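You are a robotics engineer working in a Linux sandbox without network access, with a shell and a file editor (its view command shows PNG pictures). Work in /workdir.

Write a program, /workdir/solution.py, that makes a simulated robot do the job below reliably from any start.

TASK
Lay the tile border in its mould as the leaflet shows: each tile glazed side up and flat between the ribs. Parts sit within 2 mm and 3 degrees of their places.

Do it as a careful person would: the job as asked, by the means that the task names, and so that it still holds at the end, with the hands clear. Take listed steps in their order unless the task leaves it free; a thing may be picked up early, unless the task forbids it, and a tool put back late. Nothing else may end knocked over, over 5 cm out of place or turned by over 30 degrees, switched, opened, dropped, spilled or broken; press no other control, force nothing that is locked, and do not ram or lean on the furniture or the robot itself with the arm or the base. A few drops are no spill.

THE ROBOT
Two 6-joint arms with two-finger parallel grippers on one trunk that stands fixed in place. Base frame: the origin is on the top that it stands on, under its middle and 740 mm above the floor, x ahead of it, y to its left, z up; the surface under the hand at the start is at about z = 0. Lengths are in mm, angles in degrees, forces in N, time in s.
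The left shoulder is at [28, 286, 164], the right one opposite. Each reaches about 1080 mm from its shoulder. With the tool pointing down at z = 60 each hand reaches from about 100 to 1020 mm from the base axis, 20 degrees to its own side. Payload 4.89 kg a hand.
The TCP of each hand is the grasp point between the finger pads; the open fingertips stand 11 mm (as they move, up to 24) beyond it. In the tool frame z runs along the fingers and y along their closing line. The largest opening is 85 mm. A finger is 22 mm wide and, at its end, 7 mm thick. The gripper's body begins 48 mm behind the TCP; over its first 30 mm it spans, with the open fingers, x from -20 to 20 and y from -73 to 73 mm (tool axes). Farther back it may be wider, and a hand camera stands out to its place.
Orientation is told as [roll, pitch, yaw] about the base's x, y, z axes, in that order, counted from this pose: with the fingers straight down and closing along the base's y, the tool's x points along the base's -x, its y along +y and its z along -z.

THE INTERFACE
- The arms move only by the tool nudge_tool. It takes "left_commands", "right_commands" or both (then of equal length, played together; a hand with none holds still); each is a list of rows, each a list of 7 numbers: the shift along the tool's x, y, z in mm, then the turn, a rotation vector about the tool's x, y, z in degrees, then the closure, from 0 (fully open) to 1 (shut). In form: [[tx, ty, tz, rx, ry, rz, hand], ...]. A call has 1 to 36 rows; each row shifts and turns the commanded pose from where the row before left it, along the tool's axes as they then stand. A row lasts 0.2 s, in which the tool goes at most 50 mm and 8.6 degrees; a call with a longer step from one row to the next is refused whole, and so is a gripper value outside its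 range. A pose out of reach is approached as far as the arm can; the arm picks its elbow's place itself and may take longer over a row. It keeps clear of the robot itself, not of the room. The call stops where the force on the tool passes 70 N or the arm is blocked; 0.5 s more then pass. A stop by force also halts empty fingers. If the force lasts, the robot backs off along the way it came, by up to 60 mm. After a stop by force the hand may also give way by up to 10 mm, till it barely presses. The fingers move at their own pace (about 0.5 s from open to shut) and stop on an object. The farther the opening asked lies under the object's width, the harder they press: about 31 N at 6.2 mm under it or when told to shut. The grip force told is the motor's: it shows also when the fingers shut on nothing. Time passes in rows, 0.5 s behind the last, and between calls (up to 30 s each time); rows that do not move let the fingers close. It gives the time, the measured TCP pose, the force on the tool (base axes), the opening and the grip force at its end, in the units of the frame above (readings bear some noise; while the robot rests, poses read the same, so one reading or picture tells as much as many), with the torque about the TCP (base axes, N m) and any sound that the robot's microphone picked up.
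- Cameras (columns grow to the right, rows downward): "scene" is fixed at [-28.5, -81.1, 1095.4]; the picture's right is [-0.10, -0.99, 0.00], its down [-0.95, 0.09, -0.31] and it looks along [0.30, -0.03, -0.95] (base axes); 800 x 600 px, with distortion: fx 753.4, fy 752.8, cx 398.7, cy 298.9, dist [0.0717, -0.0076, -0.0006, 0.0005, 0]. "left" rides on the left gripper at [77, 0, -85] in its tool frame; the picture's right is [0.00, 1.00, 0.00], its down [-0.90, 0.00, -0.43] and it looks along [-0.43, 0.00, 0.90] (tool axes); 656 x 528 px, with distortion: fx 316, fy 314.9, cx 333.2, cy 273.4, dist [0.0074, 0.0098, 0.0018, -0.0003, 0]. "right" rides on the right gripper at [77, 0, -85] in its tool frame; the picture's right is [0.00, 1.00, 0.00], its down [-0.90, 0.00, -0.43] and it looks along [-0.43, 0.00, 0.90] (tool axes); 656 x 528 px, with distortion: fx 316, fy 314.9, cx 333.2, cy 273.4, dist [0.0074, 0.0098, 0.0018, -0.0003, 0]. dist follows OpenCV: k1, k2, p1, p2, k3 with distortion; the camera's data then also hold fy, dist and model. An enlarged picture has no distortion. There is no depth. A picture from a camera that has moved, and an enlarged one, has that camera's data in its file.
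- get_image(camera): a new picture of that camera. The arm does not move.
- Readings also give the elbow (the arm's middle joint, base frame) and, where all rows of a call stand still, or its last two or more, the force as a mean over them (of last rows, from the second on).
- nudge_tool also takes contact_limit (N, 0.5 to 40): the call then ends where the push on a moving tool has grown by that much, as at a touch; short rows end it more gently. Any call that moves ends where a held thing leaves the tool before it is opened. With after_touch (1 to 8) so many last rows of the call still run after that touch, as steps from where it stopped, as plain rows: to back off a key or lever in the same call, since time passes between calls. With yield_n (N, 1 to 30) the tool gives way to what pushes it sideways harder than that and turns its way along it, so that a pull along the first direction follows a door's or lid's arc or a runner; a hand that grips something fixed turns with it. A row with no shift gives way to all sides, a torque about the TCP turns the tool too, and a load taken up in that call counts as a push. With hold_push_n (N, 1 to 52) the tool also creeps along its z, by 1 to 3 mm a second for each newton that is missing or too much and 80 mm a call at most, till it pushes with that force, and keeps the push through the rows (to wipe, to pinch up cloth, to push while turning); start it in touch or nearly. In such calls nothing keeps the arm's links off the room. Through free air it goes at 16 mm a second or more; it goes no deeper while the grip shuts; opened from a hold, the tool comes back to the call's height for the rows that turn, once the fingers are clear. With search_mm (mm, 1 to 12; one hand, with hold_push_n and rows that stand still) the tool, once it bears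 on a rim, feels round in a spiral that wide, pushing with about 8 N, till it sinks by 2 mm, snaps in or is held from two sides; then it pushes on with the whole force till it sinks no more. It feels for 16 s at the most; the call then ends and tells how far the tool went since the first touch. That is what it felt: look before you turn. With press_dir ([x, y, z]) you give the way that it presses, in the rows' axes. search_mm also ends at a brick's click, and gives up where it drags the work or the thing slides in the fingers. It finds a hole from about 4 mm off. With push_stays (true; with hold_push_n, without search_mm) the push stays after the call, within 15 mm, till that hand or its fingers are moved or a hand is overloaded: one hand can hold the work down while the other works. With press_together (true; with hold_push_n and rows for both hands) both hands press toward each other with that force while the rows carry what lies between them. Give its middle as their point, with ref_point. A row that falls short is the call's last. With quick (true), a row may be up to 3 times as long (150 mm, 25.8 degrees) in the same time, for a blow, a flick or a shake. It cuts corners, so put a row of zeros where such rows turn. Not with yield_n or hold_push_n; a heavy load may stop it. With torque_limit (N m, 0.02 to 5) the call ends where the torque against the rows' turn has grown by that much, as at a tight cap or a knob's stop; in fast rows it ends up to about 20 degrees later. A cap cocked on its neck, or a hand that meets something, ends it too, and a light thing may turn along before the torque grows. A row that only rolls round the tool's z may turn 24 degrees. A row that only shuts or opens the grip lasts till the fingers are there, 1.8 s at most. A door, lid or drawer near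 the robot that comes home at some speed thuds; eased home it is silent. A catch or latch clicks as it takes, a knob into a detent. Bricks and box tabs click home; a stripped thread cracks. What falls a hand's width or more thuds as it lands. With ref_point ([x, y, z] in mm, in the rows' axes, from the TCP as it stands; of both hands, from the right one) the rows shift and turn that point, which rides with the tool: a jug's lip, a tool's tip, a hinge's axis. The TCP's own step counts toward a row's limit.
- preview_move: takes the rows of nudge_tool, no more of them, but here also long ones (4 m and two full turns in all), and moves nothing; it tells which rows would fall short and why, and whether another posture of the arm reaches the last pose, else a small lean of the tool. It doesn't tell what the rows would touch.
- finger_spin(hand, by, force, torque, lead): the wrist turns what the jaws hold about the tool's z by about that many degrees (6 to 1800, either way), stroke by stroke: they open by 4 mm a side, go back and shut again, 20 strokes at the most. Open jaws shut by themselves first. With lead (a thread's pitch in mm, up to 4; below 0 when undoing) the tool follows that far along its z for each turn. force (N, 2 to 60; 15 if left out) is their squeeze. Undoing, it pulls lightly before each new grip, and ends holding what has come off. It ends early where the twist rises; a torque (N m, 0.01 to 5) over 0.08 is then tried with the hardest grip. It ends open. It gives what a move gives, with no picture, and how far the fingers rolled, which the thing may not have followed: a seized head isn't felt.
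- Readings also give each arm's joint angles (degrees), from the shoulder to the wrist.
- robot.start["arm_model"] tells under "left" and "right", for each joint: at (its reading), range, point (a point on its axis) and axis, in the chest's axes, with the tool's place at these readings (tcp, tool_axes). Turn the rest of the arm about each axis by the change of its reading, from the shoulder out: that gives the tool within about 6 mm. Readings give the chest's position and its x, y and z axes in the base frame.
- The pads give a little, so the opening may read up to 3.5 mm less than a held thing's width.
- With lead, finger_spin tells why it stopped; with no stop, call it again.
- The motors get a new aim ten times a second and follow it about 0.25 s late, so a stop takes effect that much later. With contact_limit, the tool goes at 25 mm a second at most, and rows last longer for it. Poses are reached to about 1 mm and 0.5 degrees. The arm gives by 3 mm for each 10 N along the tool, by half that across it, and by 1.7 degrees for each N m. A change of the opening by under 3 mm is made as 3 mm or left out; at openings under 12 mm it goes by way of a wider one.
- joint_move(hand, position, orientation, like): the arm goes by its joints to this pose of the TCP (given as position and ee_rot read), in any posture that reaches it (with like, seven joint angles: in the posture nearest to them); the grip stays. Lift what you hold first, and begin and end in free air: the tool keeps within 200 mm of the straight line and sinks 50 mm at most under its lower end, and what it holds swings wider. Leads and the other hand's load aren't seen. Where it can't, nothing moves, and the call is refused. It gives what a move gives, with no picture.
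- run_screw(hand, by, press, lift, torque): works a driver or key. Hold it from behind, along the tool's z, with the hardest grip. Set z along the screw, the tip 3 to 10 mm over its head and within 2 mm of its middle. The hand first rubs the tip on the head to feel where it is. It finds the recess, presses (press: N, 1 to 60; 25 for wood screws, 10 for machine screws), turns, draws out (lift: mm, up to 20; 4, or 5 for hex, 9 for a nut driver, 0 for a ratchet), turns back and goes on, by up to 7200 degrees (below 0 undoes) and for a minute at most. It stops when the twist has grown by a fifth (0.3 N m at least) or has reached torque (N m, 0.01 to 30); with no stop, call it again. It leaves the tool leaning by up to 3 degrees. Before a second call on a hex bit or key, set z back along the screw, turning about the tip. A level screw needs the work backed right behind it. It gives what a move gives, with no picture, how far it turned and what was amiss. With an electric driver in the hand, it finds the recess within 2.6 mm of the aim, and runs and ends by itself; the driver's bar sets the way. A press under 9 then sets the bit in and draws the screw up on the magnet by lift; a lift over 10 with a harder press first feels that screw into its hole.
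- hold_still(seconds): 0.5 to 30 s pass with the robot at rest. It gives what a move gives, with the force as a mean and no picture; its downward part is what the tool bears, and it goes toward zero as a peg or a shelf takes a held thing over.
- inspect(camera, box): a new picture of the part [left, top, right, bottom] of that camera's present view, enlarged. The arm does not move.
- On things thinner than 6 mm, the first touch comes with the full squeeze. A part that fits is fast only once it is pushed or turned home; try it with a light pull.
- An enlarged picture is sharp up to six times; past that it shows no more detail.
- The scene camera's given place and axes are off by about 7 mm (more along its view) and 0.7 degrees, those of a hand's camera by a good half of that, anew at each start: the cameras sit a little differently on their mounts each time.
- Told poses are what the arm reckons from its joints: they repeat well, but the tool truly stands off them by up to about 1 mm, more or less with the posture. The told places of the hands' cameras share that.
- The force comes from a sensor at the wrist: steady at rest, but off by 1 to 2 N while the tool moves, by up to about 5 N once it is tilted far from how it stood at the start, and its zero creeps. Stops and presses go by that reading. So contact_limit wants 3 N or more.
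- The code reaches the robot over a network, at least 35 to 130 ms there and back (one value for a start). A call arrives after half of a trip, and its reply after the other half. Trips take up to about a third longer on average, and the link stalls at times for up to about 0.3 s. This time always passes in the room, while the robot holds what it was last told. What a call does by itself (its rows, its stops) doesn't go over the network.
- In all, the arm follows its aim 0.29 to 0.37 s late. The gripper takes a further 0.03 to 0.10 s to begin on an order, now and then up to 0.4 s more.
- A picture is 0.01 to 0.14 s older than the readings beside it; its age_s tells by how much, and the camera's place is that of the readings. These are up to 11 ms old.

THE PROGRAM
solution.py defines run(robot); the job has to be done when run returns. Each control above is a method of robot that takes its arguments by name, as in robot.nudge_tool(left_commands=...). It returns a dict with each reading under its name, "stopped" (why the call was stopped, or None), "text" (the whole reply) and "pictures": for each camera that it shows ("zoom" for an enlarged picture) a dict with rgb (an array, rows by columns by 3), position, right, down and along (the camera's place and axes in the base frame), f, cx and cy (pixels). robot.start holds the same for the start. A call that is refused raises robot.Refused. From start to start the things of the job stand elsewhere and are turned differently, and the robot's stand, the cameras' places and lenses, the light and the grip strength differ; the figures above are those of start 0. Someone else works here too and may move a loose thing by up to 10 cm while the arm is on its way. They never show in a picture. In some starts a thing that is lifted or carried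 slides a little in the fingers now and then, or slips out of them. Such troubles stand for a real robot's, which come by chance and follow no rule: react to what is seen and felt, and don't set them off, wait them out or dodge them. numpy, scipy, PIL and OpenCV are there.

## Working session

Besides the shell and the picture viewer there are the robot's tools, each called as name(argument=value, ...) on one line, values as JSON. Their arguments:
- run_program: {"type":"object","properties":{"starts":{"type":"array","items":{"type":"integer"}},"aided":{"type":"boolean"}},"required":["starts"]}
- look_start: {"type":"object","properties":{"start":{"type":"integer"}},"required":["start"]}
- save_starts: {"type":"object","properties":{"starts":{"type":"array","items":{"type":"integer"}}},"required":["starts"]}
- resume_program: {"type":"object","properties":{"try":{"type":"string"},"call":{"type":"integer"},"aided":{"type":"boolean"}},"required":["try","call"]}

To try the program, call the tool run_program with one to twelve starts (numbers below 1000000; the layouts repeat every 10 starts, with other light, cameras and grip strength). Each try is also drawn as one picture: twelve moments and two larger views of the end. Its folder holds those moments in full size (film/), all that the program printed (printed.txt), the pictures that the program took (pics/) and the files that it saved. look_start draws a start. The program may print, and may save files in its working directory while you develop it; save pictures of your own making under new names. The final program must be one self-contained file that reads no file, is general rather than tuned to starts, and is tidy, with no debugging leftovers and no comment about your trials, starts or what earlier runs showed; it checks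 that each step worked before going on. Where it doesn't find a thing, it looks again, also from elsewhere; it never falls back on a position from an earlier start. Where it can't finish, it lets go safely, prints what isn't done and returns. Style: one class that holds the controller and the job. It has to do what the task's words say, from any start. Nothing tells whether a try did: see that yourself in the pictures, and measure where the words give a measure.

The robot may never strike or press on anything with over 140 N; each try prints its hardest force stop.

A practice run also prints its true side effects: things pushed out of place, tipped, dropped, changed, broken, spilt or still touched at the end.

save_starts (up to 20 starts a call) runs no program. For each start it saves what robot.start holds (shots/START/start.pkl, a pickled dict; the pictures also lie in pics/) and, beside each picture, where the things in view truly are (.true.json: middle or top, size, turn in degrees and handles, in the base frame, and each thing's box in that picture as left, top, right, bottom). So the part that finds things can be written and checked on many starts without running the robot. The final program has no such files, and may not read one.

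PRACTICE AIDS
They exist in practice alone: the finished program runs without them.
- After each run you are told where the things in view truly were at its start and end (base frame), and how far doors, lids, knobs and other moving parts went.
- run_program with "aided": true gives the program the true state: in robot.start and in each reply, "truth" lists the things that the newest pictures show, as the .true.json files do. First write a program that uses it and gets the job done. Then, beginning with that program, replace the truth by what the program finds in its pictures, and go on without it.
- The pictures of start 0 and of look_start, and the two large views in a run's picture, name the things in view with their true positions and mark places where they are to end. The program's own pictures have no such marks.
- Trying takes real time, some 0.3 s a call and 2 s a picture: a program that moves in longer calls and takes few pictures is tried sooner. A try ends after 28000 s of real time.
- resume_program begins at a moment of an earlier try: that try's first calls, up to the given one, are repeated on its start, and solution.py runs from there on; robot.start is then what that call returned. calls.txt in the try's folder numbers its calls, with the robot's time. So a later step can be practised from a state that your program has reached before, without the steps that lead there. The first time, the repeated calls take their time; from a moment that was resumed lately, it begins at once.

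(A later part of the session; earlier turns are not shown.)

run_program(starts=[132,243,354,465,576,687,798,809,910,1021,4328,77715])

```text
start 132: the program ran to its end; ended at 630 s after 491 calls; force stops 0; side effects: none; picture: runs/014_start132/film.png
truly, at the start (base frame, mm): mosaic mould middle [255.0, 26.0, 16.0], turned -89.0 degrees; square yellow tile middle [358.0, 318.0, 15.0], turned -154.0 degrees; narrow red tile middle [277.0, -209.0, 15.0], turned -89.0 degrees; square green tile middle [266.0, 221.0, 15.0], turned -89.0 degrees; narrow brown tile middle [375.0, -140.0, 15.0], turned 21.0 degrees; narrow red tile middle [194.0, -266.0, 15.0], turned -89.0 degrees; narrow green tile middle [191.0, -156.0, 15.0], turned -89.0 degrees; square brown tile middle [347.0, 236.0, 15.0], turned 103.0 degrees; narrow red tile middle [364.0, -261.0, 15.0], turned -89.0 degrees; narrow black tile middle [192.0, -211.0, 15.0], turned -89.0 degrees; narrow green tile middle [276.0, -154.0, 15.0], turned -89.0 degrees; square yellow tile middle [264.0, 301.0, 15.0], turned -89.0 degrees; narrow red tile middle [362.0, -206.0, 15.0], turned -89.0 degrees; narrow yellow tile middle [279.0, -264.0, 15.0], turned -89.0 degrees; leaflet middle [551.0, -401.0, 133.0], turned -87.0 degrees; white work board middle [271.0, 26.0, 5.0], turned -89.0 degrees
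truly, at the end (base frame, mm): mosaic mould middle [256.0, 26.0, 16.0], turned -89.0 degrees; square yellow tile middle [285.0, 131.0, 25.0], turned -88.0 degrees; narrow red tile middle [234.0, 65.0, 25.0], turned -88.0 degrees; square green tile middle [286.0, 53.0, 25.0], turned -89.0 degrees; narrow brown tile middle [288.0, 14.0, 25.0], turned 92.0 degrees; narrow red tile middle [238.0, -65.0, 25.0], turned -89.0 degrees; square black tile middle [291.0, -77.0, 25.0], turned -89.0 degrees; narrow green tile middle [236.0, 12.0, 25.0], turned -89.0 degrees; square brown tile middle [233.0, 104.0, 25.0], turned 92.0 degrees; narrow red tile middle [288.0, -12.0, 25.0], turned -89.0 degrees; narrow black tile middle [235.0, 39.0, 25.0], turned -89.0 degrees; narrow green tile middle [289.0, -38.0, 25.0], turned -89.0 degrees; square yellow tile middle [237.0, -26.0, 25.0], turned -88.0 degrees; narrow red tile middle [285.0, 92.0, 25.0], turned -89.0 degrees; narrow yellow tile middle [239.0, -92.0, 25.0], turned -88.0 degrees; leaflet middle [551.0, -401.0, 133.0], turned -87.0 degrees

start 243: the program ran to its end; ended at 637 s after 499 calls; force stops 0; side effects: none; picture: runs/014_start243/film.png
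truly, at the start (base frame, mm): mosaic mould middle [246.0, 20.0, 16.0], turned -92.0 degrees; square yellow tile middle [344.0, 295.0, 15.0], turned -141.0 degrees; narrow red tile middle [252.0, -216.0, 15.0], turned -92.0 degrees; square green tile middle [270.0, 214.0, 15.0], turned -92.0 degrees; narrow brown tile middle [339.0, -164.0, 15.0], turned -92.0 degrees; narrow red tile middle [165.0, -267.0, 15.0], turned -92.0 degrees; narrow green tile middle [169.0, -157.0, 15.0], turned -92.0 degrees; square black tile middle [188.0, 297.0, 15.0], turned -92.0 degrees; narrow green tile middle [169.0, 217.0, 15.0], turned -84.0 degrees; square brown tile middle [355.0, 210.0, 15.0], turned -92.0 degrees; narrow red tile middle [335.0, -274.0, 15.0], turned -92.0 degrees; narrow black tile middle [167.0, -212.0, 15.0], turned -92.0 degrees; narrow green tile middle [254.0, -161.0, 15.0], turned -92.0 degrees; square yellow tile middle [273.0, 294.0, 15.0], turned -92.0 degrees; narrow red tile middle [323.0, -205.0, 15.0], turned 74.0 degrees; narrow yellow tile middle [250.0, -271.0, 15.0], turned -92.0 degrees
truly, at the end (base frame, mm): mosaic mould middle [246.0, 20.0, 16.0], turned -92.0 degrees; square yellow tile middle [282.0, 122.0, 25.0], turned -92.0 degrees; narrow red tile middle [228.0, 59.0, 25.0], turned -92.0 degrees; square green tile middle [279.0, 45.0, 25.0], turned -92.0 degrees; narrow brown tile middle [278.0, 6.0, 25.0], turned -92.0 degrees; narrow red tile middle [222.0, -70.0, 25.0], turned -93.0 degrees; narrow green tile middle [231.0, 137.0, 25.0], turned -93.0 degrees; square black tile middle [274.0, -85.0, 25.0], turned -93.0 degrees; narrow green tile middle [226.0, 8.0, 25.0], turned -93.0 degrees; square brown tile middle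 [229.0, 98.0, 25.0], turned -93.0 degrees; narrow red tile middle [277.0, -20.0, 25.0], turned -92.0 degrees; narrow black tile middle [227.0, 34.0, 25.0], turned -92.0 degrees; narrow green tile middle [276.0, -46.0, 25.0], turned -92.0 degrees; square yellow tile middle [223.0, -31.0, 25.0], turned -92.0 degrees; narrow red tile middle [281.0, 84.0, 25.0], turned 88.0 degrees; narrow yellow tile middle [221.0, -96.0, 25.0], turned -92.0 degrees

start 354: the program ran to its end; ended at 650 s after 512 calls; force stops 1, the hardest at 70 N; side effects: none; picture: runs/014_start354/film.png
truly, at the start (base frame, mm): mosaic mould middle [239.0, 14.0, 16.0], turned -91.0 degrees; square yellow tile middle [346.0, 287.0, 15.0], turned -91.0 degrees; narrow red tile middle [251.0, -221.0, 15.0], turned -91.0 degrees; square green tile middle [255.0, 201.0, 15.0], turned -40.0 degrees; narrow brown tile middle [337.0, -168.0, 15.0], turned -91.0 degrees; narrow red tile middle [165.0, -274.0, 15.0], turned -91.0 degrees; narrow green tile middle [167.0, -164.0, 15.0], turned -91.0 degrees; square black tile middle [176.0, 290.0, 15.0], turned -91.0 degrees; narrow green tile middle [174.0, 210.0, 15.0], turned -91.0 degrees; square brown tile middle [344.0, 207.0, 15.0], turned -91.0 degrees; narrow red tile middle [335.0, -278.0, 15.0], turned -91.0 degrees; narrow black tile middle [166.0, -219.0, 15.0], turned -91.0 degrees; narrow green tile middle [252.0, -166.0, 15.0], turned -91.0 degrees; square yellow tile middle [261.0, 289.0, 15.0], turned -91.0 degrees; narrow red tile middle [346.0, -223.0, 15.0], turned -132.0 degrees; narrow yellow tile middle [250.0, -276.0, 15.0], turned -91.0 degrees
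truly, at the end (base frame, mm): mosaic mould middle [240.0, 14.0, 16.0], turned -91.0 degrees; square yellow tile middle [273.0, 118.0, 25.0], turned -91.0 degrees; narrow red tile middle [221.0, 53.0, 25.0], turned -91.0 degrees; square green tile middle [272.0, 40.0, 25.0], turned -1.0 degrees; narrow brown tile middle [272.0, 1.0, 25.0], turned -91.0 degrees; narrow red tile middle [218.0, -76.0, 25.0], turned -91.0 degrees; square black tile middle [269.0, -90.0, 25.0], turned -91.0 degrees; narrow green tile middle [220.0, 2.0, 25.0], turned -91.0 degrees; square brown tile middle [221.0, 93.0, 25.0], turned -91.0 degrees; narrow red tile middle [271.0, -25.0, 25.0], turned -91.0 degrees; narrow black tile middle [220.0, 28.0, 25.0], turned -90.0 degrees; narrow green tile middle [270.0, -51.0, 25.0], turned -91.0 degrees; square yellow tile middle [218.0, -38.0, 25.0], turned -91.0 degrees; narrow red tile middle [273.0, 79.0, 25.0], turned -91.0 degrees; narrow yellow tile middle [218.0, -102.0, 25.0], turned -91.0 degrees; leaflet middle [545.0, -331.0, 133.0], turned -95.0 degrees

start 465: the program ran to its end; ended at 554 s after 459 calls; force stops 0; side effects: none; picture: runs/014_start465/film.png
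truly, at the start (base frame, mm): mosaic mould middle [256.0, 125.0, 16.0], turned -93.0 degrees; square yellow tile middle [362.0, 386.0, 15.0], turned 41.0 degrees; narrow red tile middle [258.0, -110.0, 15.0], turned -93.0 degrees; square green tile middle [283.0, 319.0, 15.0], turned -93.0 degrees; narrow brown tile middle [346.0, -60.0, 15.0], turned -93.0 degrees; narrow red tile middle [170.0, -160.0, 15.0], turned -93.0 degrees; narrow green tile middle [176.0, -50.0, 15.0], turned -93.0 degrees; square black tile middle [203.0, 404.0, 15.0], turned -93.0 degrees; square brown tile middle [368.0, 314.0, 15.0], turned -93.0 degrees; narrow red tile middle [340.0, -170.0, 15.0], turned -93.0 degrees; narrow black tile middle [173.0, -105.0, 15.0], turned -93.0 degrees; narrow green tile middle [261.0, -55.0, 15.0], turned -93.0 degrees; square yellow tile middle [288.0, 399.0, 15.0], turned -93.0 degrees; narrow red tile middle [343.0, -115.0, 15.0], turned -93.0 degrees; narrow yellow tile middle [255.0, -165.0, 15.0], turned -93.0 degrees; leaflet middle [544.0, -257.0, 133.0], turned -91.0 degrees
truly, at the end (base frame, mm): mosaic mould middle [256.0, 126.0, 16.0], turned -93.0 degrees; square yellow tile middle [294.0, 227.0, 25.0], turned 87.0 degrees; narrow red tile middle [238.0, 166.0, 25.0], turned -93.0 degrees; square green tile middle [290.0, 150.0, 25.0], turned -93.0 degrees; narrow brown tile middle [288.0, 111.0, 25.0], turned -93.0 degrees; narrow red tile middle [231.0, 35.0, 25.0], turned -93.0 degrees; narrow green tile middle [242.0, 244.0, 25.0], turned -93.0 degrees; square black tile middle [282.0, 20.0, 25.0], turned -4.0 degrees; narrow green tile middle [235.0, 114.0, 25.0], turned -93.0 degrees; square brown tile middle [240.0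, 205.0, 25.0], turned -93.0 degrees; narrow red tile middle [286.0, 85.0, 25.0], turned -93.0 degrees; narrow black tile middle [237.0, 140.0, 25.0], turned -93.0 degrees; narrow green tile middle [284.0, 59.0, 25.0], turned -93.0 degrees; square yellow tile middle [233.0, 75.0, 25.0], turned -3.0 degrees; narrow red tile middle [292.0, 188.0, 25.0], turned -94.0 degrees; narrow yellow tile middle [229.0, 10.0, 25.0], turned -93.0 degrees

start 576: the program ran to its end; ended at 601 s after 484 calls; force stops 0; side effects: none; picture: runs/014_start576/film.png
truly, at the start (base frame, mm): mosaic mould middle [253.0, 20.0, 16.0], turned -90.0 degrees; square yellow tile middle [354.0, 295.0, 15.0], turned -90.0 degrees; narrow red tile middle [268.0, -215.0, 15.0], turned -90.0 degrees; square green tile middle [253.0, 213.0, 15.0], turned -84.0 degrees; narrow brown tile middle [353.0, -160.0, 15.0], turned -90.0 degrees; narrow red tile middle [183.0, -269.0, 15.0], turned -90.0 degrees; narrow green tile middle [183.0, -159.0, 15.0], turned -90.0 degrees; square black tile middle [197.0, 300.0, 15.0], turned 153.0 degrees; square brown tile middle [354.0, 215.0, 15.0], turned -90.0 degrees; narrow red tile middle [353.0, -270.0, 15.0], turned -90.0 degrees; narrow black tile middle [183.0, -214.0, 15.0], turned -90.0 degrees; narrow green tile middle [268.0, -160.0, 15.0], turned -90.0 degrees; square yellow tile middle [269.0, 295.0, 15.0], turned -90.0 degrees; narrow red tile middle [353.0, -215.0, 15.0], turned -90.0 degrees; narrow yellow tile middle [268.0, -270.0, 15.0], turned -90.0 degrees; leaflet middle [533.0, -445.0, 133.0], turned -86.0 degrees
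truly, at the end (base frame, mm): mosaic mould middle [253.0, 21.0, 16.0], turned -90.0 degrees; square yellow tile middle [285.0, 124.0, 25.0], turned -90.0 degrees; narrow red tile middle [233.0, 60.0, 25.0], turned -90.0 degrees; square green tile middle [285.0, 47.0, 25.0], turned -90.0 degrees; narrow brown tile middle [285.0, 8.0, 25.0], turned -90.0 degrees; narrow red tile middle [233.0, -70.0, 25.0], turned -91.0 degrees; square black tile middle [285.0, -83.0, 25.0], turned -180.0 degrees; narrow green tile middle [233.0, 7.0, 25.0], turned -90.0 degrees; square brown tile middle [233.0, 99.0, 25.0], turned -90.0 degrees; narrow red tile middle [285.0, -18.0, 25.0], turned -90.0 degrees; narrow black tile middle [233.0, 34.0, 25.0], turned -90.0 degrees; narrow green tile middle [285.0, -44.0, 25.0], turned -90.0 degrees; square yellow tile middle [233.0, -32.0, 25.0], turned -90.0 degrees; narrow red tile middle [285.0, 86.0, 25.0], turned -90.0 degrees; narrow yellow tile middle [233.0, -97.0, 25.0], turned -91.0 degrees; leaflet middle [533.0, -445.0, 133.0], turned -86.0 degrees

start 687: the program ran to its end; ended at 616 s after 514 calls; force stops 0; side effects: none; picture: runs/014_start687/film.png
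truly, at the start (base frame, mm): mosaic mould middle [246.0, 22.0, 16.0], turned -93.0 degrees; square yellow tile middle [362.0, 291.0, 15.0], turned -93.0 degrees; narrow red tile middle [263.0, -230.0, 15.0], turned -86.0 degrees; square green tile middle [273.0, 216.0, 15.0], turned -93.0 degrees; narrow brown tile middle [337.0, -163.0, 15.0], turned -93.0 degrees; narrow red tile middle [161.0, -264.0, 15.0], turned -93.0 degrees; narrow green tile middle [167.0, -154.0, 15.0], turned -93.0 degrees; square black tile middle [204.0, 276.0, 15.0], turned 21.0 degrees; narrow green tile middle [188.0, 220.0, 15.0], turned -93.0 degrees; square brown tile middle [376.0, 225.0, 15.0], turned 176.0 degrees; narrow red tile middle [330.0, -273.0, 15.0], turned -93.0 degrees; narrow black tile middle [164.0, -209.0, 15.0], turned -93.0 degrees; narrow green tile middle [252.0, -159.0, 15.0], turned -93.0 degrees; square yellow tile middle [277.0, 296.0, 15.0], turned -93.0 degrees; narrow red tile middle [334.0, -218.0, 15.0], turned -93.0 degrees; narrow yellow tile middle [246.0, -269.0, 15.0], turned -93.0 degrees
truly, at the end (base frame, mm): mosaic mould middle [246.0, 22.0, 16.0], turned -93.0 degrees; square yellow tile middle [284.0, 124.0, 25.0], turned -93.0 degrees; narrow red tile middle [228.0, 62.0, 25.0], turned -93.0 degrees; square green tile middle [280.0, 47.0, 25.0], turned -93.0 degrees; narrow brown tile middle [278.0, 8.0, 25.0], turned -93.0 degrees; narrow red tile middle [221.0, -68.0, 25.0], turned -93.0 degrees; narrow green tile middle [233.0, 140.0, 25.0], turned -93.0 degrees; square black tile middle [272.0, -83.0, 25.0], turned -3.0 degrees; narrow green tile middle [226.0, 10.0, 25.0], turned -93.0 degrees; square brown tile middle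 [230.0, 101.0, 25.0], turned -93.0 degrees; narrow red tile middle [276.0, -18.0, 25.0], turned -93.0 degrees; narrow black tile middle [227.0, 36.0, 25.0], turned -94.0 degrees; narrow green tile middle [275.0, -44.0, 25.0], turned -93.0 degrees; square yellow tile middle [223.0, -29.0, 25.0], turned -94.0 degrees; narrow red tile middle [282.0, 85.0, 25.0], turned -93.0 degrees; narrow yellow tile middle [220.0, -94.0, 25.0], turned -93.0 degrees

start 798: the program ran to its end; ended at 642 s after 522 calls; force stops 0; side effects: none; picture: runs/014_start798/film.png
truly, at the start (base frame, mm): mosaic mould middle [247.0, 19.0, 16.0], turned -93.0 degrees; square yellow tile middle [361.0, 288.0, 15.0], turned -93.0 degrees; narrow red tile middle [252.0, -217.0, 15.0], turned -93.0 degrees; square green tile middle [272.0, 213.0, 15.0], turned -93.0 degrees; narrow brown tile middle [339.0, -166.0, 15.0], turned -93.0 degrees; narrow red tile middle [164.0, -268.0, 15.0], turned -93.0 degrees; narrow green tile middle [169.0, -158.0, 15.0], turned -93.0 degrees; narrow green tile middle [187.0, 217.0, 15.0], turned -93.0 degrees; square brown tile middle [357.0, 208.0, 15.0], turned -93.0 degrees; narrow red tile middle [334.0, -276.0, 15.0], turned -93.0 degrees; narrow black tile middle [167.0, -213.0, 15.0], turned -93.0 degrees; narrow green tile middle [254.0, -162.0, 15.0], turned -93.0 degrees; square yellow tile middle [276.0, 293.0, 15.0], turned -93.0 degrees; narrow red tile middle [336.0, -221.0, 15.0], turned -93.0 degrees; narrow yellow tile middle [249.0, -272.0, 15.0], turned -93.0 degrees; leaflet middle [536.0, -384.0, 133.0], turned -89.0 degrees
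truly, at the end (base frame, mm): mosaic mould middle [247.0, 19.0, 16.0], turned -93.0 degrees; square yellow tile middle [285.0, 121.0, 25.0], turned -93.0 degrees; narrow red tile middle [229.0, 59.0, 25.0], turned -94.0 degrees; square green tile middle [281.0, 43.0, 25.0], turned -93.0 degrees; narrow brown tile middle [279.0, 5.0, 25.0], turned -93.0 degrees; narrow red tile middle [223.0, -71.0, 25.0], turned -92.0 degrees; narrow green tile middle [233.0, 136.0, 25.0], turned -92.0 degrees; square black tile middle [275.0, -86.0, 25.0], turned 87.0 degrees; narrow green tile middle [227.0, 7.0, 25.0], turned -92.0 degrees; square brown tile middle [231.0, 97.0, 25.0], turned -93.0 degrees; narrow red tile middle [277.0, -21.0, 25.0], turned -93.0 degrees; narrow black tile middle [228.0, 33.0, 25.0], turned -92.0 degrees; narrow green tile middle [276.0, -48.0, 25.0], turned -93.0 degrees; square yellow tile middle [225.0, -32.0, 25.0], turned -93.0 degrees; narrow red tile middle [283.0, 82.0, 25.0], turned -93.0 degrees; narrow yellow tile middle [221.0, -97.0, 25.0], turned -92.0 degrees

start 809: the program ran to its end; ended at 620 s after 471 calls; force stops 0; side effects: none; picture: runs/014_start809/film.png
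truly, at the start (base frame, mm): mosaic mould middle [251.0, -21.0, 16.0], turned -88.0 degrees; square yellow tile middle [341.0, 258.0, 15.0], turned -88.0 degrees; narrow red tile middle [276.0, -255.0, 15.0], turned -88.0 degrees; square green tile middle [259.0, 175.0, 15.0], turned -88.0 degrees; narrow brown tile middle [359.0, -197.0, 15.0], turned -88.0 degrees; narrow red tile middle [193.0, -313.0, 15.0], turned -88.0 degrees; narrow green tile middle [189.0, -203.0, 15.0], turned -88.0 degrees; square black tile middle [171.0, 251.0, 15.0], turned -88.0 degrees; narrow green tile middle [163.0, 159.0, 15.0], turned 62.0 degrees; square brown tile middle [358.0, 183.0, 15.0], turned -125.0 degrees; narrow red tile middle [363.0, -307.0, 15.0], turned -88.0 degrees; narrow black tile middle [191.0, -258.0, 15.0], turned -88.0 degrees; narrow green tile middle [274.0, -200.0, 15.0], turned -88.0 degrees; square yellow tile middle [256.0, 255.0, 15.0], turned -88.0 degrees; narrow red tile middle [361.0, -252.0, 15.0], turned -88.0 degrees; narrow yellow tile middle [278.0, -310.0, 15.0], turned -88.0 degrees
truly, at the end (base frame, mm): mosaic mould middle [251.0, -21.0, 16.0], turned -88.0 degrees; square yellow tile middle [279.0, 85.0, 25.0], turned -88.0 degrees; narrow red tile middle [230.0, 18.0, 25.0], turned -88.0 degrees; square green tile middle [282.0, 7.0, 25.0], turned -88.0 degrees; narrow brown tile middle [283.0, -33.0, 25.0], turned -88.0 degrees; narrow red tile middle [235.0, -112.0, 25.0], turned -88.0 degrees; narrow green tile middle [232.0, -35.0, 25.0], turned 92.0 degrees; square black tile middle [288.0, -123.0, 25.0], turned -88.0 degrees; narrow green tile middle [227.0, 95.0, 25.0], turned 92.0 degrees; square brown tile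 middle [228.0, 56.0, 25.0], turned -88.0 degrees; narrow red tile middle [285.0, -58.0, 25.0], turned -88.0 degrees; narrow black tile middle [231.0, -9.0, 25.0], turned -88.0 degrees; narrow green tile middle [285.0, -85.0, 25.0], turned -88.0 degrees; square yellow tile middle [233.0, -74.0, 25.0], turned -88.0 degrees; narrow red tile middle [280.0, 46.0, 25.0], turned -88.0 degrees; narrow yellow tile middle [236.0, -139.0, 25.0], turned -88.0 degrees

start 910: the program ran to its end; ended at 635 s after 503 calls; force stops 0; side effects: none; picture: runs/014_start910/film.png
truly, at the start (base frame, mm): mosaic mould middle [243.0, 14.0, 16.0], turned -91.0 degrees; square yellow tile middle [348.0, 288.0, 15.0], turned -91.0 degrees; narrow red tile middle [256.0, -221.0, 15.0], turned -91.0 degrees; square green tile middle [262.0, 209.0, 15.0], turned -91.0 degrees; narrow brown tile middle [342.0, -167.0, 15.0], turned -91.0 degrees; narrow red tile middle [170.0, -275.0, 15.0], turned -91.0 degrees; narrow green tile middle [172.0, -165.0, 15.0], turned -91.0 degrees; square black tile middle [192.0, 297.0, 15.0], turned 167.0 degrees; narrow green tile middle [168.0, 219.0, 15.0], turned -41.0 degrees; square brown tile middle [347.0, 208.0, 15.0], turned -91.0 degrees; narrow red tile middle [340.0, -277.0, 15.0], turned -91.0 degrees; narrow black tile middle [171.0, -220.0, 15.0], turned -91.0 degrees; narrow green tile middle [245.0, -154.0, 15.0], turned 75.0 degrees; square yellow tile middle [263.0, 289.0, 15.0], turned -91.0 degrees; narrow red tile middle [341.0, -222.0, 15.0], turned -91.0 degrees; narrow yellow tile middle [255.0, -276.0, 15.0], turned -91.0 degrees
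truly, at the end (base frame, mm): mosaic mould middle [243.0, 15.0, 16.0], turned -91.0 degrees; square yellow tile middle [277.0, 118.0, 25.0], turned -91.0 degrees; narrow red tile middle [224.0, 54.0, 25.0], turned -91.0 degrees; square green tile middle [276.0, 40.0, 25.0], turned -91.0 degrees; narrow brown tile middle [276.0, 1.0, 25.0], turned -91.0 degrees; narrow red tile middle [222.0, -77.0, 25.0], turned -91.0 degrees; narrow green tile middle [225.0, 131.0, 25.0], turned -91.0 degrees; square black tile middle [274.0, -90.0, 25.0], turned 179.0 degrees; narrow green tile middle [223.0, 1.0, 25.0], turned 89.0 degrees; square brown tile middle [224.0, 93.0, 25.0], turned -91.0 degrees; narrow red tile middle [275.0, -24.0, 25.0], turned -91.0 degrees; narrow black tile middle [224.0, 28.0, 25.0], turned -91.0 degrees; narrow green tile middle [274.0, -50.0, 25.0], turned 89.0 degrees; square yellow tile middle [223.0, -37.0, 25.0], turned -91.0 degrees; narrow red tile middle [276.0, 79.0, 25.0], turned -91.0 degrees; narrow yellow tile middle [221.0, -102.0, 25.0], turned -91.0 degrees

start 1021: the program ran to its end; ended at 698 s after 517 calls; force stops 0; side effects: none; picture: runs/014_start1021/film.png
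truly, at the start (base frame, mm): mosaic mould middle [244.0, 13.0, 16.0], turned -92.0 degrees; square yellow tile middle [353.0, 285.0, 15.0], turned -92.0 degrees; narrow red tile middle [252.0, -222.0, 15.0], turned -92.0 degrees; square green tile middle [266.0, 207.0, 15.0], turned -92.0 degrees; narrow brown tile middle [351.0, -164.0, 15.0], turned 179.0 degrees; narrow red tile middle [165.0, -275.0, 15.0], turned -92.0 degrees; narrow green tile middle [169.0, -165.0, 15.0], turned -92.0 degrees; square black tile middle [184.0, 290.0, 15.0], turned -92.0 degrees; narrow green tile middle [181.0, 210.0, 15.0], turned -92.0 degrees; square brown tile middle [351.0, 205.0, 15.0], turned -92.0 degrees; narrow red tile middle [335.0, -280.0, 15.0], turned -92.0 degrees; narrow black tile middle [167.0, -220.0, 15.0], turned -92.0 degrees; narrow green tile middle [254.0, -167.0, 15.0], turned -92.0 degrees; square yellow tile middle [268.0, 287.0, 15.0], turned -92.0 degrees; narrow red tile middle [337.0, -225.0, 15.0], turned -92.0 degrees; narrow yellow tile middle [250.0, -277.0, 15.0], turned -92.0 degrees
truly, at the end (base frame, mm): mosaic mould middle [244.0, 13.0, 16.0], turned -92.0 degrees; square yellow tile middle [280.0, 117.0, 25.0], turned -92.0 degrees; narrow red tile middle [225.0, 53.0, 25.0], turned -91.0 degrees; square green tile middle [277.0, 39.0, 25.0], turned -2.0 degrees; narrow brown tile middle [276.0, -1.0, 25.0], turned -92.0 degrees; narrow red tile middle [221.0, -77.0, 25.0], turned -92.0 degrees; narrow green tile middle [228.0, 131.0, 25.0], turned -93.0 degrees; square black tile middle [273.0, -91.0, 25.0], turned -92.0 degrees; narrow green tile middle [223.0, 1.0, 25.0], turned -92.0 degrees; square brown tile middle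 [227.0, 91.0, 25.0], turned -92.0 degrees; narrow red tile middle [275.0, -27.0, 25.0], turned -92.0 degrees; narrow black tile middle [224.0, 27.0, 25.0], turned -92.0 degrees; narrow green tile middle [273.0, -53.0, 25.0], turned -92.0 degrees; square yellow tile middle [222.0, -38.0, 25.0], turned -92.0 degrees; narrow red tile middle [278.0, 78.0, 25.0], turned -92.0 degrees; narrow yellow tile middle [220.0, -103.0, 25.0], turned -92.0 degrees

start 4328: the program ran to its end; ended at 627 s after 493 calls; force stops 0; side effects: none; picture: runs/014_start4328/film.png
truly, at the start (base frame, mm): mosaic mould middle [247.0, 19.0, 16.0], turned -93.0 degrees; square yellow tile middle [361.0, 288.0, 15.0], turned -93.0 degrees; narrow red tile middle [252.0, -217.0, 15.0], turned -93.0 degrees; square green tile middle [272.0, 213.0, 15.0], turned -93.0 degrees; narrow brown tile middle [339.0, -166.0, 15.0], turned -93.0 degrees; narrow red tile middle [164.0, -268.0, 15.0], turned -93.0 degrees; narrow green tile middle [169.0, -158.0, 15.0], turned -93.0 degrees; square black tile middle [179.0, 312.0, 15.0], turned 34.0 degrees; narrow green tile middle [187.0, 217.0, 15.0], turned -93.0 degrees; square brown tile middle [357.0, 208.0, 15.0], turned -93.0 degrees; narrow red tile middle [334.0, -276.0, 15.0], turned -93.0 degrees; narrow black tile middle [167.0, -213.0, 15.0], turned -93.0 degrees; narrow green tile middle [254.0, -162.0, 15.0], turned -93.0 degrees; square yellow tile middle [276.0, 293.0, 15.0], turned -93.0 degrees; narrow red tile middle [336.0, -221.0, 15.0], turned -93.0 degrees; narrow yellow tile middle [249.0, -272.0, 15.0], turned -93.0 degrees
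truly, at the end (base frame, mm): mosaic mould middle [247.0, 19.0, 16.0], turned -93.0 degrees; square yellow tile middle [284.0, 121.0, 25.0], turned -93.0 degrees; narrow red tile middle [229.0, 59.0, 25.0], turned -92.0 degrees; square green tile middle [281.0, 43.0, 25.0], turned -93.0 degrees; narrow brown tile middle [278.0, 4.0, 25.0], turned -93.0 degrees; narrow red tile middle [223.0, -71.0, 25.0], turned -93.0 degrees; narrow green tile middle [233.0, 137.0, 25.0], turned -93.0 degrees; square black tile middle [274.0, -86.0, 25.0], turned 87.0 degrees; narrow green tile middle [227.0, 7.0, 25.0], turned -92.0 degrees; square brown tile middle [231.0, 98.0, 25.0], turned -93.0 degrees; narrow red tile middle [278.0, -22.0, 25.0], turned -93.0 degrees; narrow black tile middle [228.0, 33.0, 25.0], turned -93.0 degrees; narrow green tile middle [276.0, -47.0, 25.0], turned -93.0 degrees; square yellow tile middle [224.0, -32.0, 25.0], turned -93.0 degrees; narrow red tile middle [283.0, 82.0, 25.0], turned -93.0 degrees; narrow yellow tile middle [222.0, -97.0, 25.0], turned -93.0 degrees

start 77715: the program ran to its end; ended at 663 s after 522 calls; force stops 0; side effects: none; picture: runs/014_start77715/film.png
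truly, at the start (base frame, mm): mosaic mould middle [256.0, 125.0, 16.0], turned -93.0 degrees; square yellow tile middle [362.0, 386.0, 15.0], turned 41.0 degrees; narrow red tile middle [258.0, -110.0, 15.0], turned -93.0 degrees; square green tile middle [283.0, 319.0, 15.0], turned -93.0 degrees; narrow brown tile middle [346.0, -60.0, 15.0], turned -93.0 degrees; narrow red tile middle [170.0, -160.0, 15.0], turned -93.0 degrees; narrow green tile middle [176.0, -50.0, 15.0], turned -93.0 degrees; square black tile middle [203.0, 404.0, 15.0], turned -93.0 degrees; narrow green tile middle [198.0, 324.0, 15.0], turned -93.0 degrees; square brown tile middle [368.0, 314.0, 15.0], turned -93.0 degrees; narrow red tile middle [340.0, -170.0, 15.0], turned -93.0 degrees; narrow black tile middle [173.0, -105.0, 15.0], turned -93.0 degrees; narrow green tile middle [261.0, -55.0, 15.0], turned -93.0 degrees; square yellow tile middle [288.0, 399.0, 15.0], turned -93.0 degrees; narrow red tile middle [343.0, -115.0, 15.0], turned -93.0 degrees; narrow yellow tile middle [255.0, -165.0, 15.0], turned -93.0 degrees
truly, at the end (base frame, mm): mosaic mould middle [256.0, 126.0, 16.0], turned -93.0 degrees; square yellow tile middle [294.0, 228.0, 25.0], turned 87.0 degrees; narrow red tile middle [239.0, 165.0, 25.0], turned -93.0 degrees; square green tile middle [289.0, 150.0, 25.0], turned -93.0 degrees; narrow brown tile middle [288.0, 111.0, 25.0], turned -93.0 degrees; narrow red tile middle [231.0, 36.0, 25.0], turned -94.0 degrees; narrow green tile middle [243.0, 243.0, 25.0], turned -93.0 degrees; square black tile middle [282.0, 20.0, 25.0], turned -3.0 degrees; narrow green tile middle [235.0, 114.0, 25.0], turned -93.0 degrees; square brown tile middle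 [240.0, 205.0, 25.0], turned -94.0 degrees; narrow red tile middle [286.0, 85.0, 25.0], turned -93.0 degrees; narrow black tile middle [237.0, 140.0, 25.0], turned -93.0 degrees; narrow green tile middle [285.0, 59.0, 25.0], turned -93.0 degrees; square yellow tile middle [233.0, 75.0, 25.0], turned -3.0 degrees; narrow red tile middle [292.0, 188.0, 25.0], turned 87.0 degrees; narrow yellow tile middle [229.0, 10.0, 25.0], turned -93.0 degrees
```

```bash
cd /workdir; cat runs/014_start*/printed.txt; head -5 runs/014_start354/calls.txt | cut -c1-250; grep -n -i -E 'force|70' runs/014_start354/calls.txt | grep -i -E 'stop|pass' | cut -c1-300 | head; ls runs/014_start354/pics | wc -l
```

```text
1 1.6 s nudge_tool
2 4.5 s nudge_tool
3 4.6 s preview_move
4 6.8 s nudge_tool
5 6.9 s get_image
162
```

View /workdir/runs/014_start354/film.png

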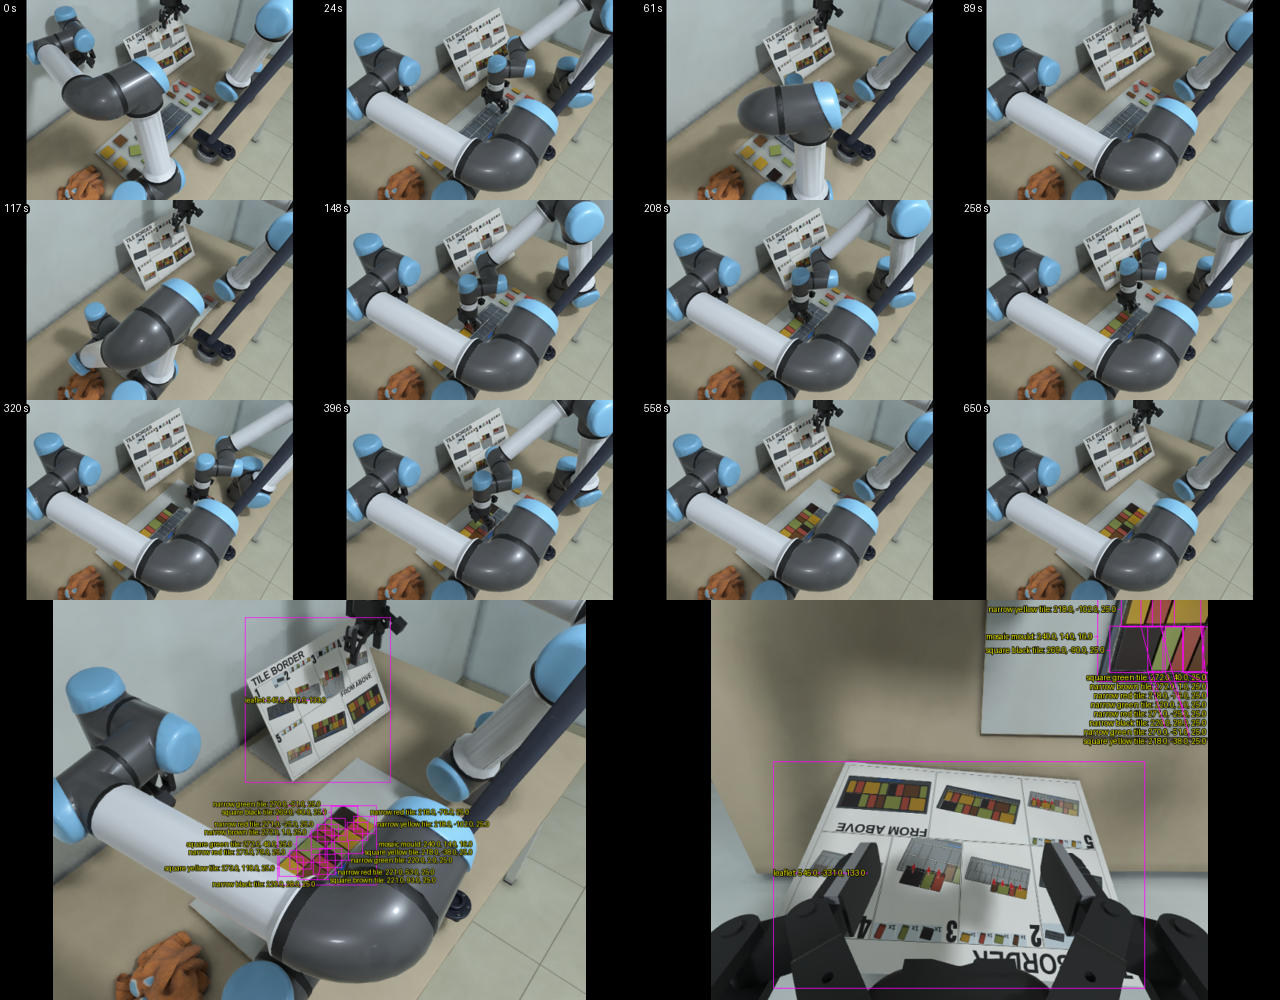

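```bash
cd /workdir && awk '{$1="";$2="";$3="";print}' runs/014_start354/calls.txt | sort | uniq -c; ls runs/014_start354/pics | head -8; cat runs/014_start354/pics/$(ls runs/014_start354/pics | grep json | sed -n 8p) | head -c 900; echo; python - <<'E'
L=[l.split() for l in open('/workdir/runs/014_start354/calls.txt')]
s='';t=0
for l in L:
    d=float(l[1])-t;t=float(l[1])
    c={'nudge_tool':f'{d:.1f}','preview_move':'p','get_image':'G','inspect':'I'}[l[3]]
    s+=c+' '
    if l[3]=='inspect': s+=f'[{l[0]} t{t:.0f}]\n'
print(s)
E
```

```text
     41    get_image
     37    inspect
    339    nudge_tool
     95    preview_move
000_left.json
000_left.png
000_right.json
000_right.png
000_scene.json
000_scene.png
006_right.json
006_right.png
{"position": [243.2, 13.6, 163.9], "right": [-0.9997, 0.0231, -0.0009], "down": [0.0206, 0.9018, 0.4316], "along": [0.0108, 0.4314, -0.902], "f": 316.0, "cx": 333.2, "cy": 273.4, "fy": 314.9, "dist": [0.0074, 0.0098, 0.0018, -0.0003, 0], "model": "radial", "age_s": 0.051}
1.6 2.9 p 2.2 G p 1.8 G p 3.1 G p 5.4 G p 1.4 G p 1.9 G 3.0 2.3 1.8 1.1 G 3.5 p 2.8 G p 3.1 G p 5.4 G p 1.6 G p 2.2 G 2.9 2.4 1.7 1.2 G 3.8 p 1.5 G p 3.5 G p 3.8 G p 3.6 G 7.8 p 3.3 G p 3.5 G p 3.9 G p p 6.1 I [73 t110]
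1.2 2.0 1.2 1.8 2.3 G 1.7 1.7 1.1 1.2 1.4 1.5 1.8 0.9 1.2 I [89 t132]
3.5 p p 2.4 I [94 t138]
1.2 2.0 1.1 2.0 3.2 G 1.8 1.7 1.2 1.1 1.2 1.6 1.7 1.0 p 0.9 1.2 I [112 t161]
3.7 p p 2.6 I [117 t168]
1.1 2.0 1.1 1.2 2.3 G 1.6 1.8 1.1 1.2 1.1 1.6 1.8 0.9 1.2 I [133 t188]
3.5 p p 3.3 I [138 t196]
1.2 2.0 1.1 1.2 2.4 G 1.6 1.8 1.1 1.2 1.1 1.6 1.7 1.0 1.1 I [154 t216]
p p 2.8 I [158 t220]
1.2 2.0 1.1 1.2 2.7 G 1.6 1.7 1.2 1.2 1.1 1.6 1.8 0.9 1.2 I [174 t240]
p p 1.9 I [178 t243]
1.1 2.0 1.1 1.9 1.7 G 1.7 1.7 1.2 1.1 1.2 1.6 1.7 1.0 1.8 I [194 t264]
3.5 p p p 4.3 I [200 t273]
1.2 2.0 1.3 1.8 1.8 2.6 1.2 1.1 p p 2.0 I [212 t288]
1.2 2.0 1.3 1.2 2.9 G 1.7 1.7 1.1 1.2 1.2 1.5 1.8 0.9 p 1.1 1.8 I [230 t311]
3.6 p p 3.3 I [235 t318]
1.3 2.0 1.1 1.2 3.1 G 1.6 1.2 1.2 1.1 1.2 1.6 1.7 1.0 p 0.9 1.2 I [253 t340]
3.9 p p 3.4 I [258 t348]
1.2 1.9 1.2 1.8 2.1 G 1.6 1.2 1.2 1.1 1.2 1.6 1.7 1.0 1.1 I [274 t368]
3.6 p p 3.4 I [279 t376]
1.2 2.0 1.2 1.1 2.9 G 1.7 1.2 1.2 1.2 1.1 1.6 1.7 1.0 1.1 I [295 t396]
p p p 2.6 I [300 t400]
1.2 2.0 1.1 2.2 1.8 2.6 1.1 1.2 p p 1.6 I [312 t415]
1.3 1.9 1.2 1.1 2.4 G 1.6 1.2 1.1 1.2 1.4 1.5 1.8 0.9 1.2 I [328 t435]
3.5 p p p p p p p 3.9 I [338 t444]
1.3 1.9 1.3 1.1 1.8 2.5 1.1 1.2 p p 1.5 I [350 t458]
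1.2 1.9 1.2 1.1 2.4 G 1.7 1.2 1.2 1.1 1.2 1.6 1.7 1.0 p 0.9 1.8 I [368 t480]
p p p p p p p p p p 2.7 I [380 t484]
1.3 2.0 1.3 1.4 1.3 2.6 1.2 1.1 p p 1.6 I [392 t499]
1.4 1.9 1.4 1.4 2.4 p 1.8 p 0.9 1.0 G p 3.5 G p 3.5 G p p 6.0 I [413 t534]
1.2 1.9 1.4 1.1 2.0 G 1.7 1.2 1.1 1.2 1.1 1.6 1.8 0.9 p 1.0 1.2 I [431 t554]
3.3 p p p 4.4 I [437 t563]
1.2 1.9 1.2 1.8 1.8 2.6 1.1 1.2 p p 2.0 I [449 t578]
1.2 2.0 1.2 1.1 2.0 G 1.7 1.2 1.1 1.2 1.1 1.6 1.7 1.0 1.2 I [465 t598]
p p p p p p p 2.1 I [474 t602]
1.2 2.0 1.2 1.1 1.4 2.6 1.2 1.1 p p 1.6 I [486 t616]
1.3 2.1 1.1 1.2 2.2 G 1.8 1.2 1.1 1.2 1.1 1.6 1.8 0.9 1.8 I [502 t636]
p 1.9 G p 3.6 G p 3.6 G 3.9 
```

```bash
cd /workdir && ls runs/014_start354/pics | grep png | tr '\n' ' ' | cut -c1-1500; python - <<'E'
import glob,cv2,numpy as np,re
fs=[f for f in sorted(glob.glob('runs/014_start354/pics/*.png')) if 378<=int(f.split('/')[-1][:3])<=420]
ims=[cv2.putText(cv2.resize(cv2.imread(f),(590,475)),f.split('/')[-1],(5,20),0,0.7,(0,255,255),2) for f in fs]
while len(ims)%3: ims.append(ims[0]*0)
cv2.imwrite('my/a.png',np.vstack([np.hstack(ims[i:i+3]) for i in range(0,len(ims),3)]))
E
```

```text
000_left.png 000_right.png 000_scene.png 006_right.png 009_right.png 013_right.png 017_right.png 020_right.png 024_right.png 030_right.png 035_left.png 039_left.png 043_left.png 046_left.png 050_left.png 056_left.png 061_right.png 065_right.png 068_right.png 072_right.png 077_left.png 081_left.png 084_left.png 090_zoom.png 097_left.png 109_zoom.png 115_zoom.png 122_right.png 135_zoom.png 141_zoom.png 148_left.png 159_zoom.png 164_zoom.png 171_right.png 182_zoom.png 187_zoom.png 193_right.png 204_zoom.png 208_zoom.png 215_right.png 226_zoom.png 233_zoom.png 246_zoom.png 252_left.png 265_zoom.png 270_zoom.png 277_right.png 290_zoom.png 295_zoom.png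 302_left.png 312_zoom.png 318_zoom.png 324_right.png 335_zoom.png 340_zoom.png 352_zoom.png 359_right.png 369_zoom.png 380_zoom.png 392_zoom.png 398_left.png 411_zoom.png 423_zoom.png 436_zoom.png 447_left.png 450_left.png 453_left.png 458_zoom.png 464_left.png 476_zoom.png 483_zoom.png 495_zoom.png 501_right.png 512_zoom.png 521_zoom.png 533_zoom.png 540_right.png 550_zoom.png 553_right.png 556_right.png 559_right.png 
```

View /workdir/my/a.png

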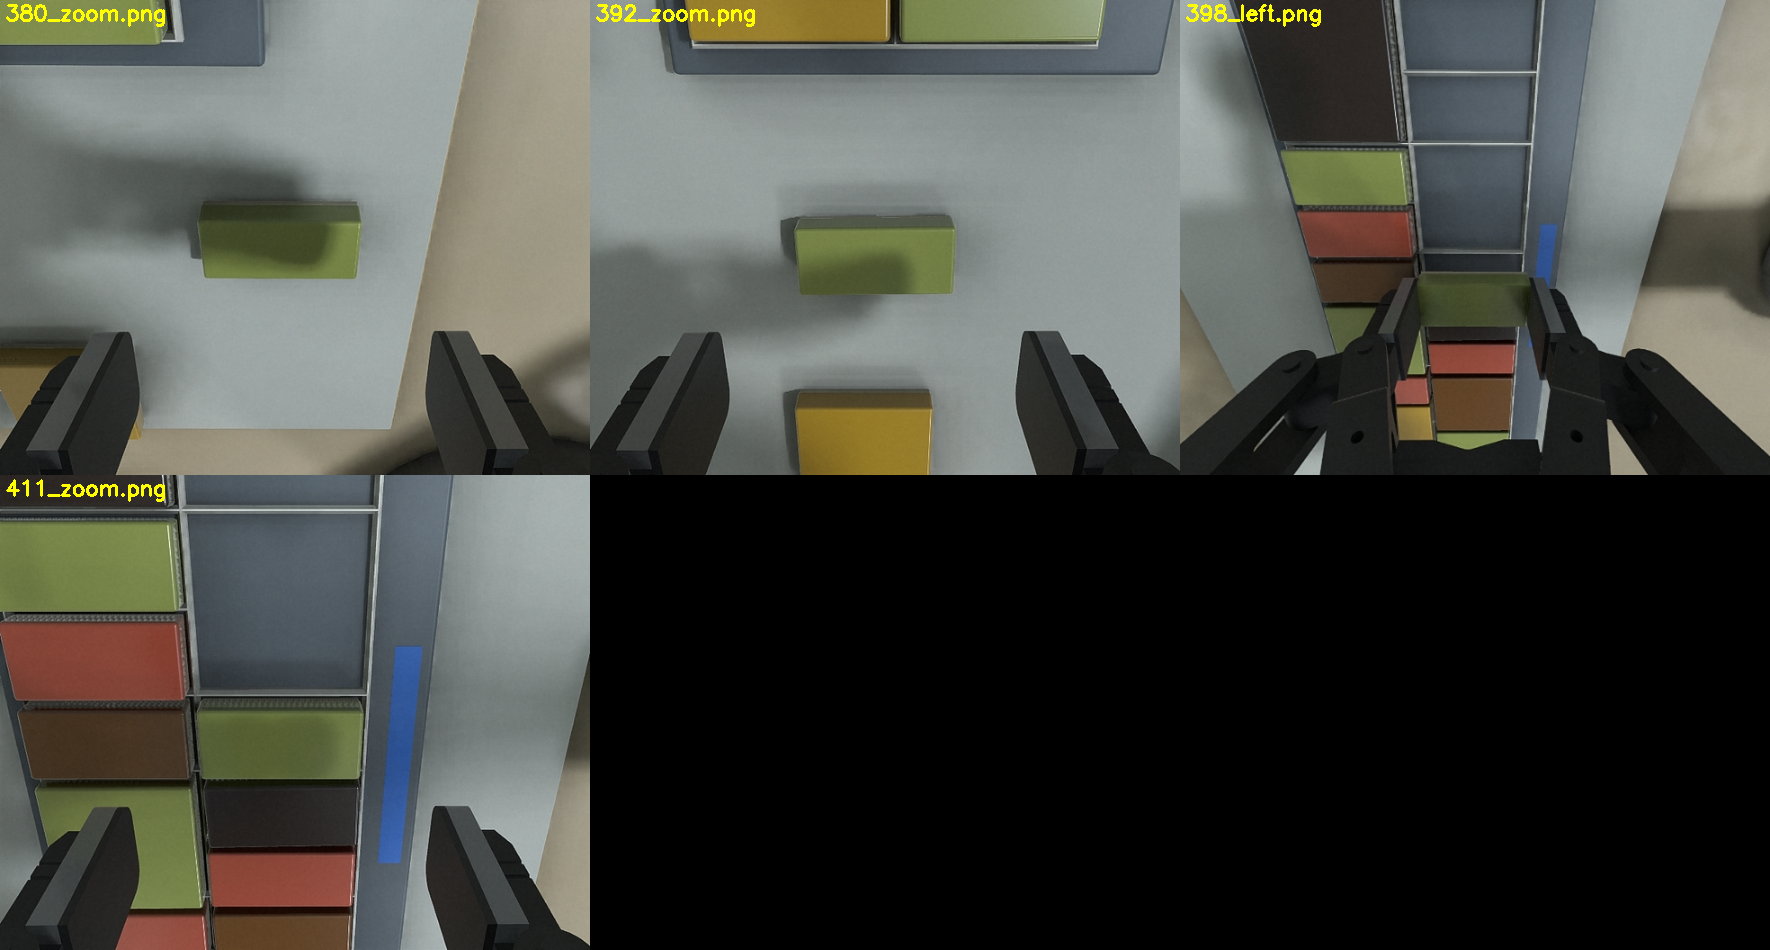

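```bash
cd /workdir && python - <<'E'
import glob,cv2,numpy as np,re
fs=[f for f in sorted(glob.glob('runs/014_start354/pics/*.png')) if 423<=int(f.split('/')[-1][:3])<=460]
ims=[cv2.putText(cv2.resize(cv2.imread(f),(590,475)),f.split('/')[-1],(5,20),0,0.7,(0,255,255),2) for f in fs]
while len(ims)%3: ims.append(ims[0]*0)
cv2.imwrite('my/a.png',np.vstack([np.hstack(ims[i:i+3]) for i in range(0,len(ims),3)]))
E
cat > solution.py <<'E'
def run(robot):
    print(robot.start['text'][:1500])
    for c in ('left','scene'): robot.get_image(camera=c)
E
```

```text
(no output)
```

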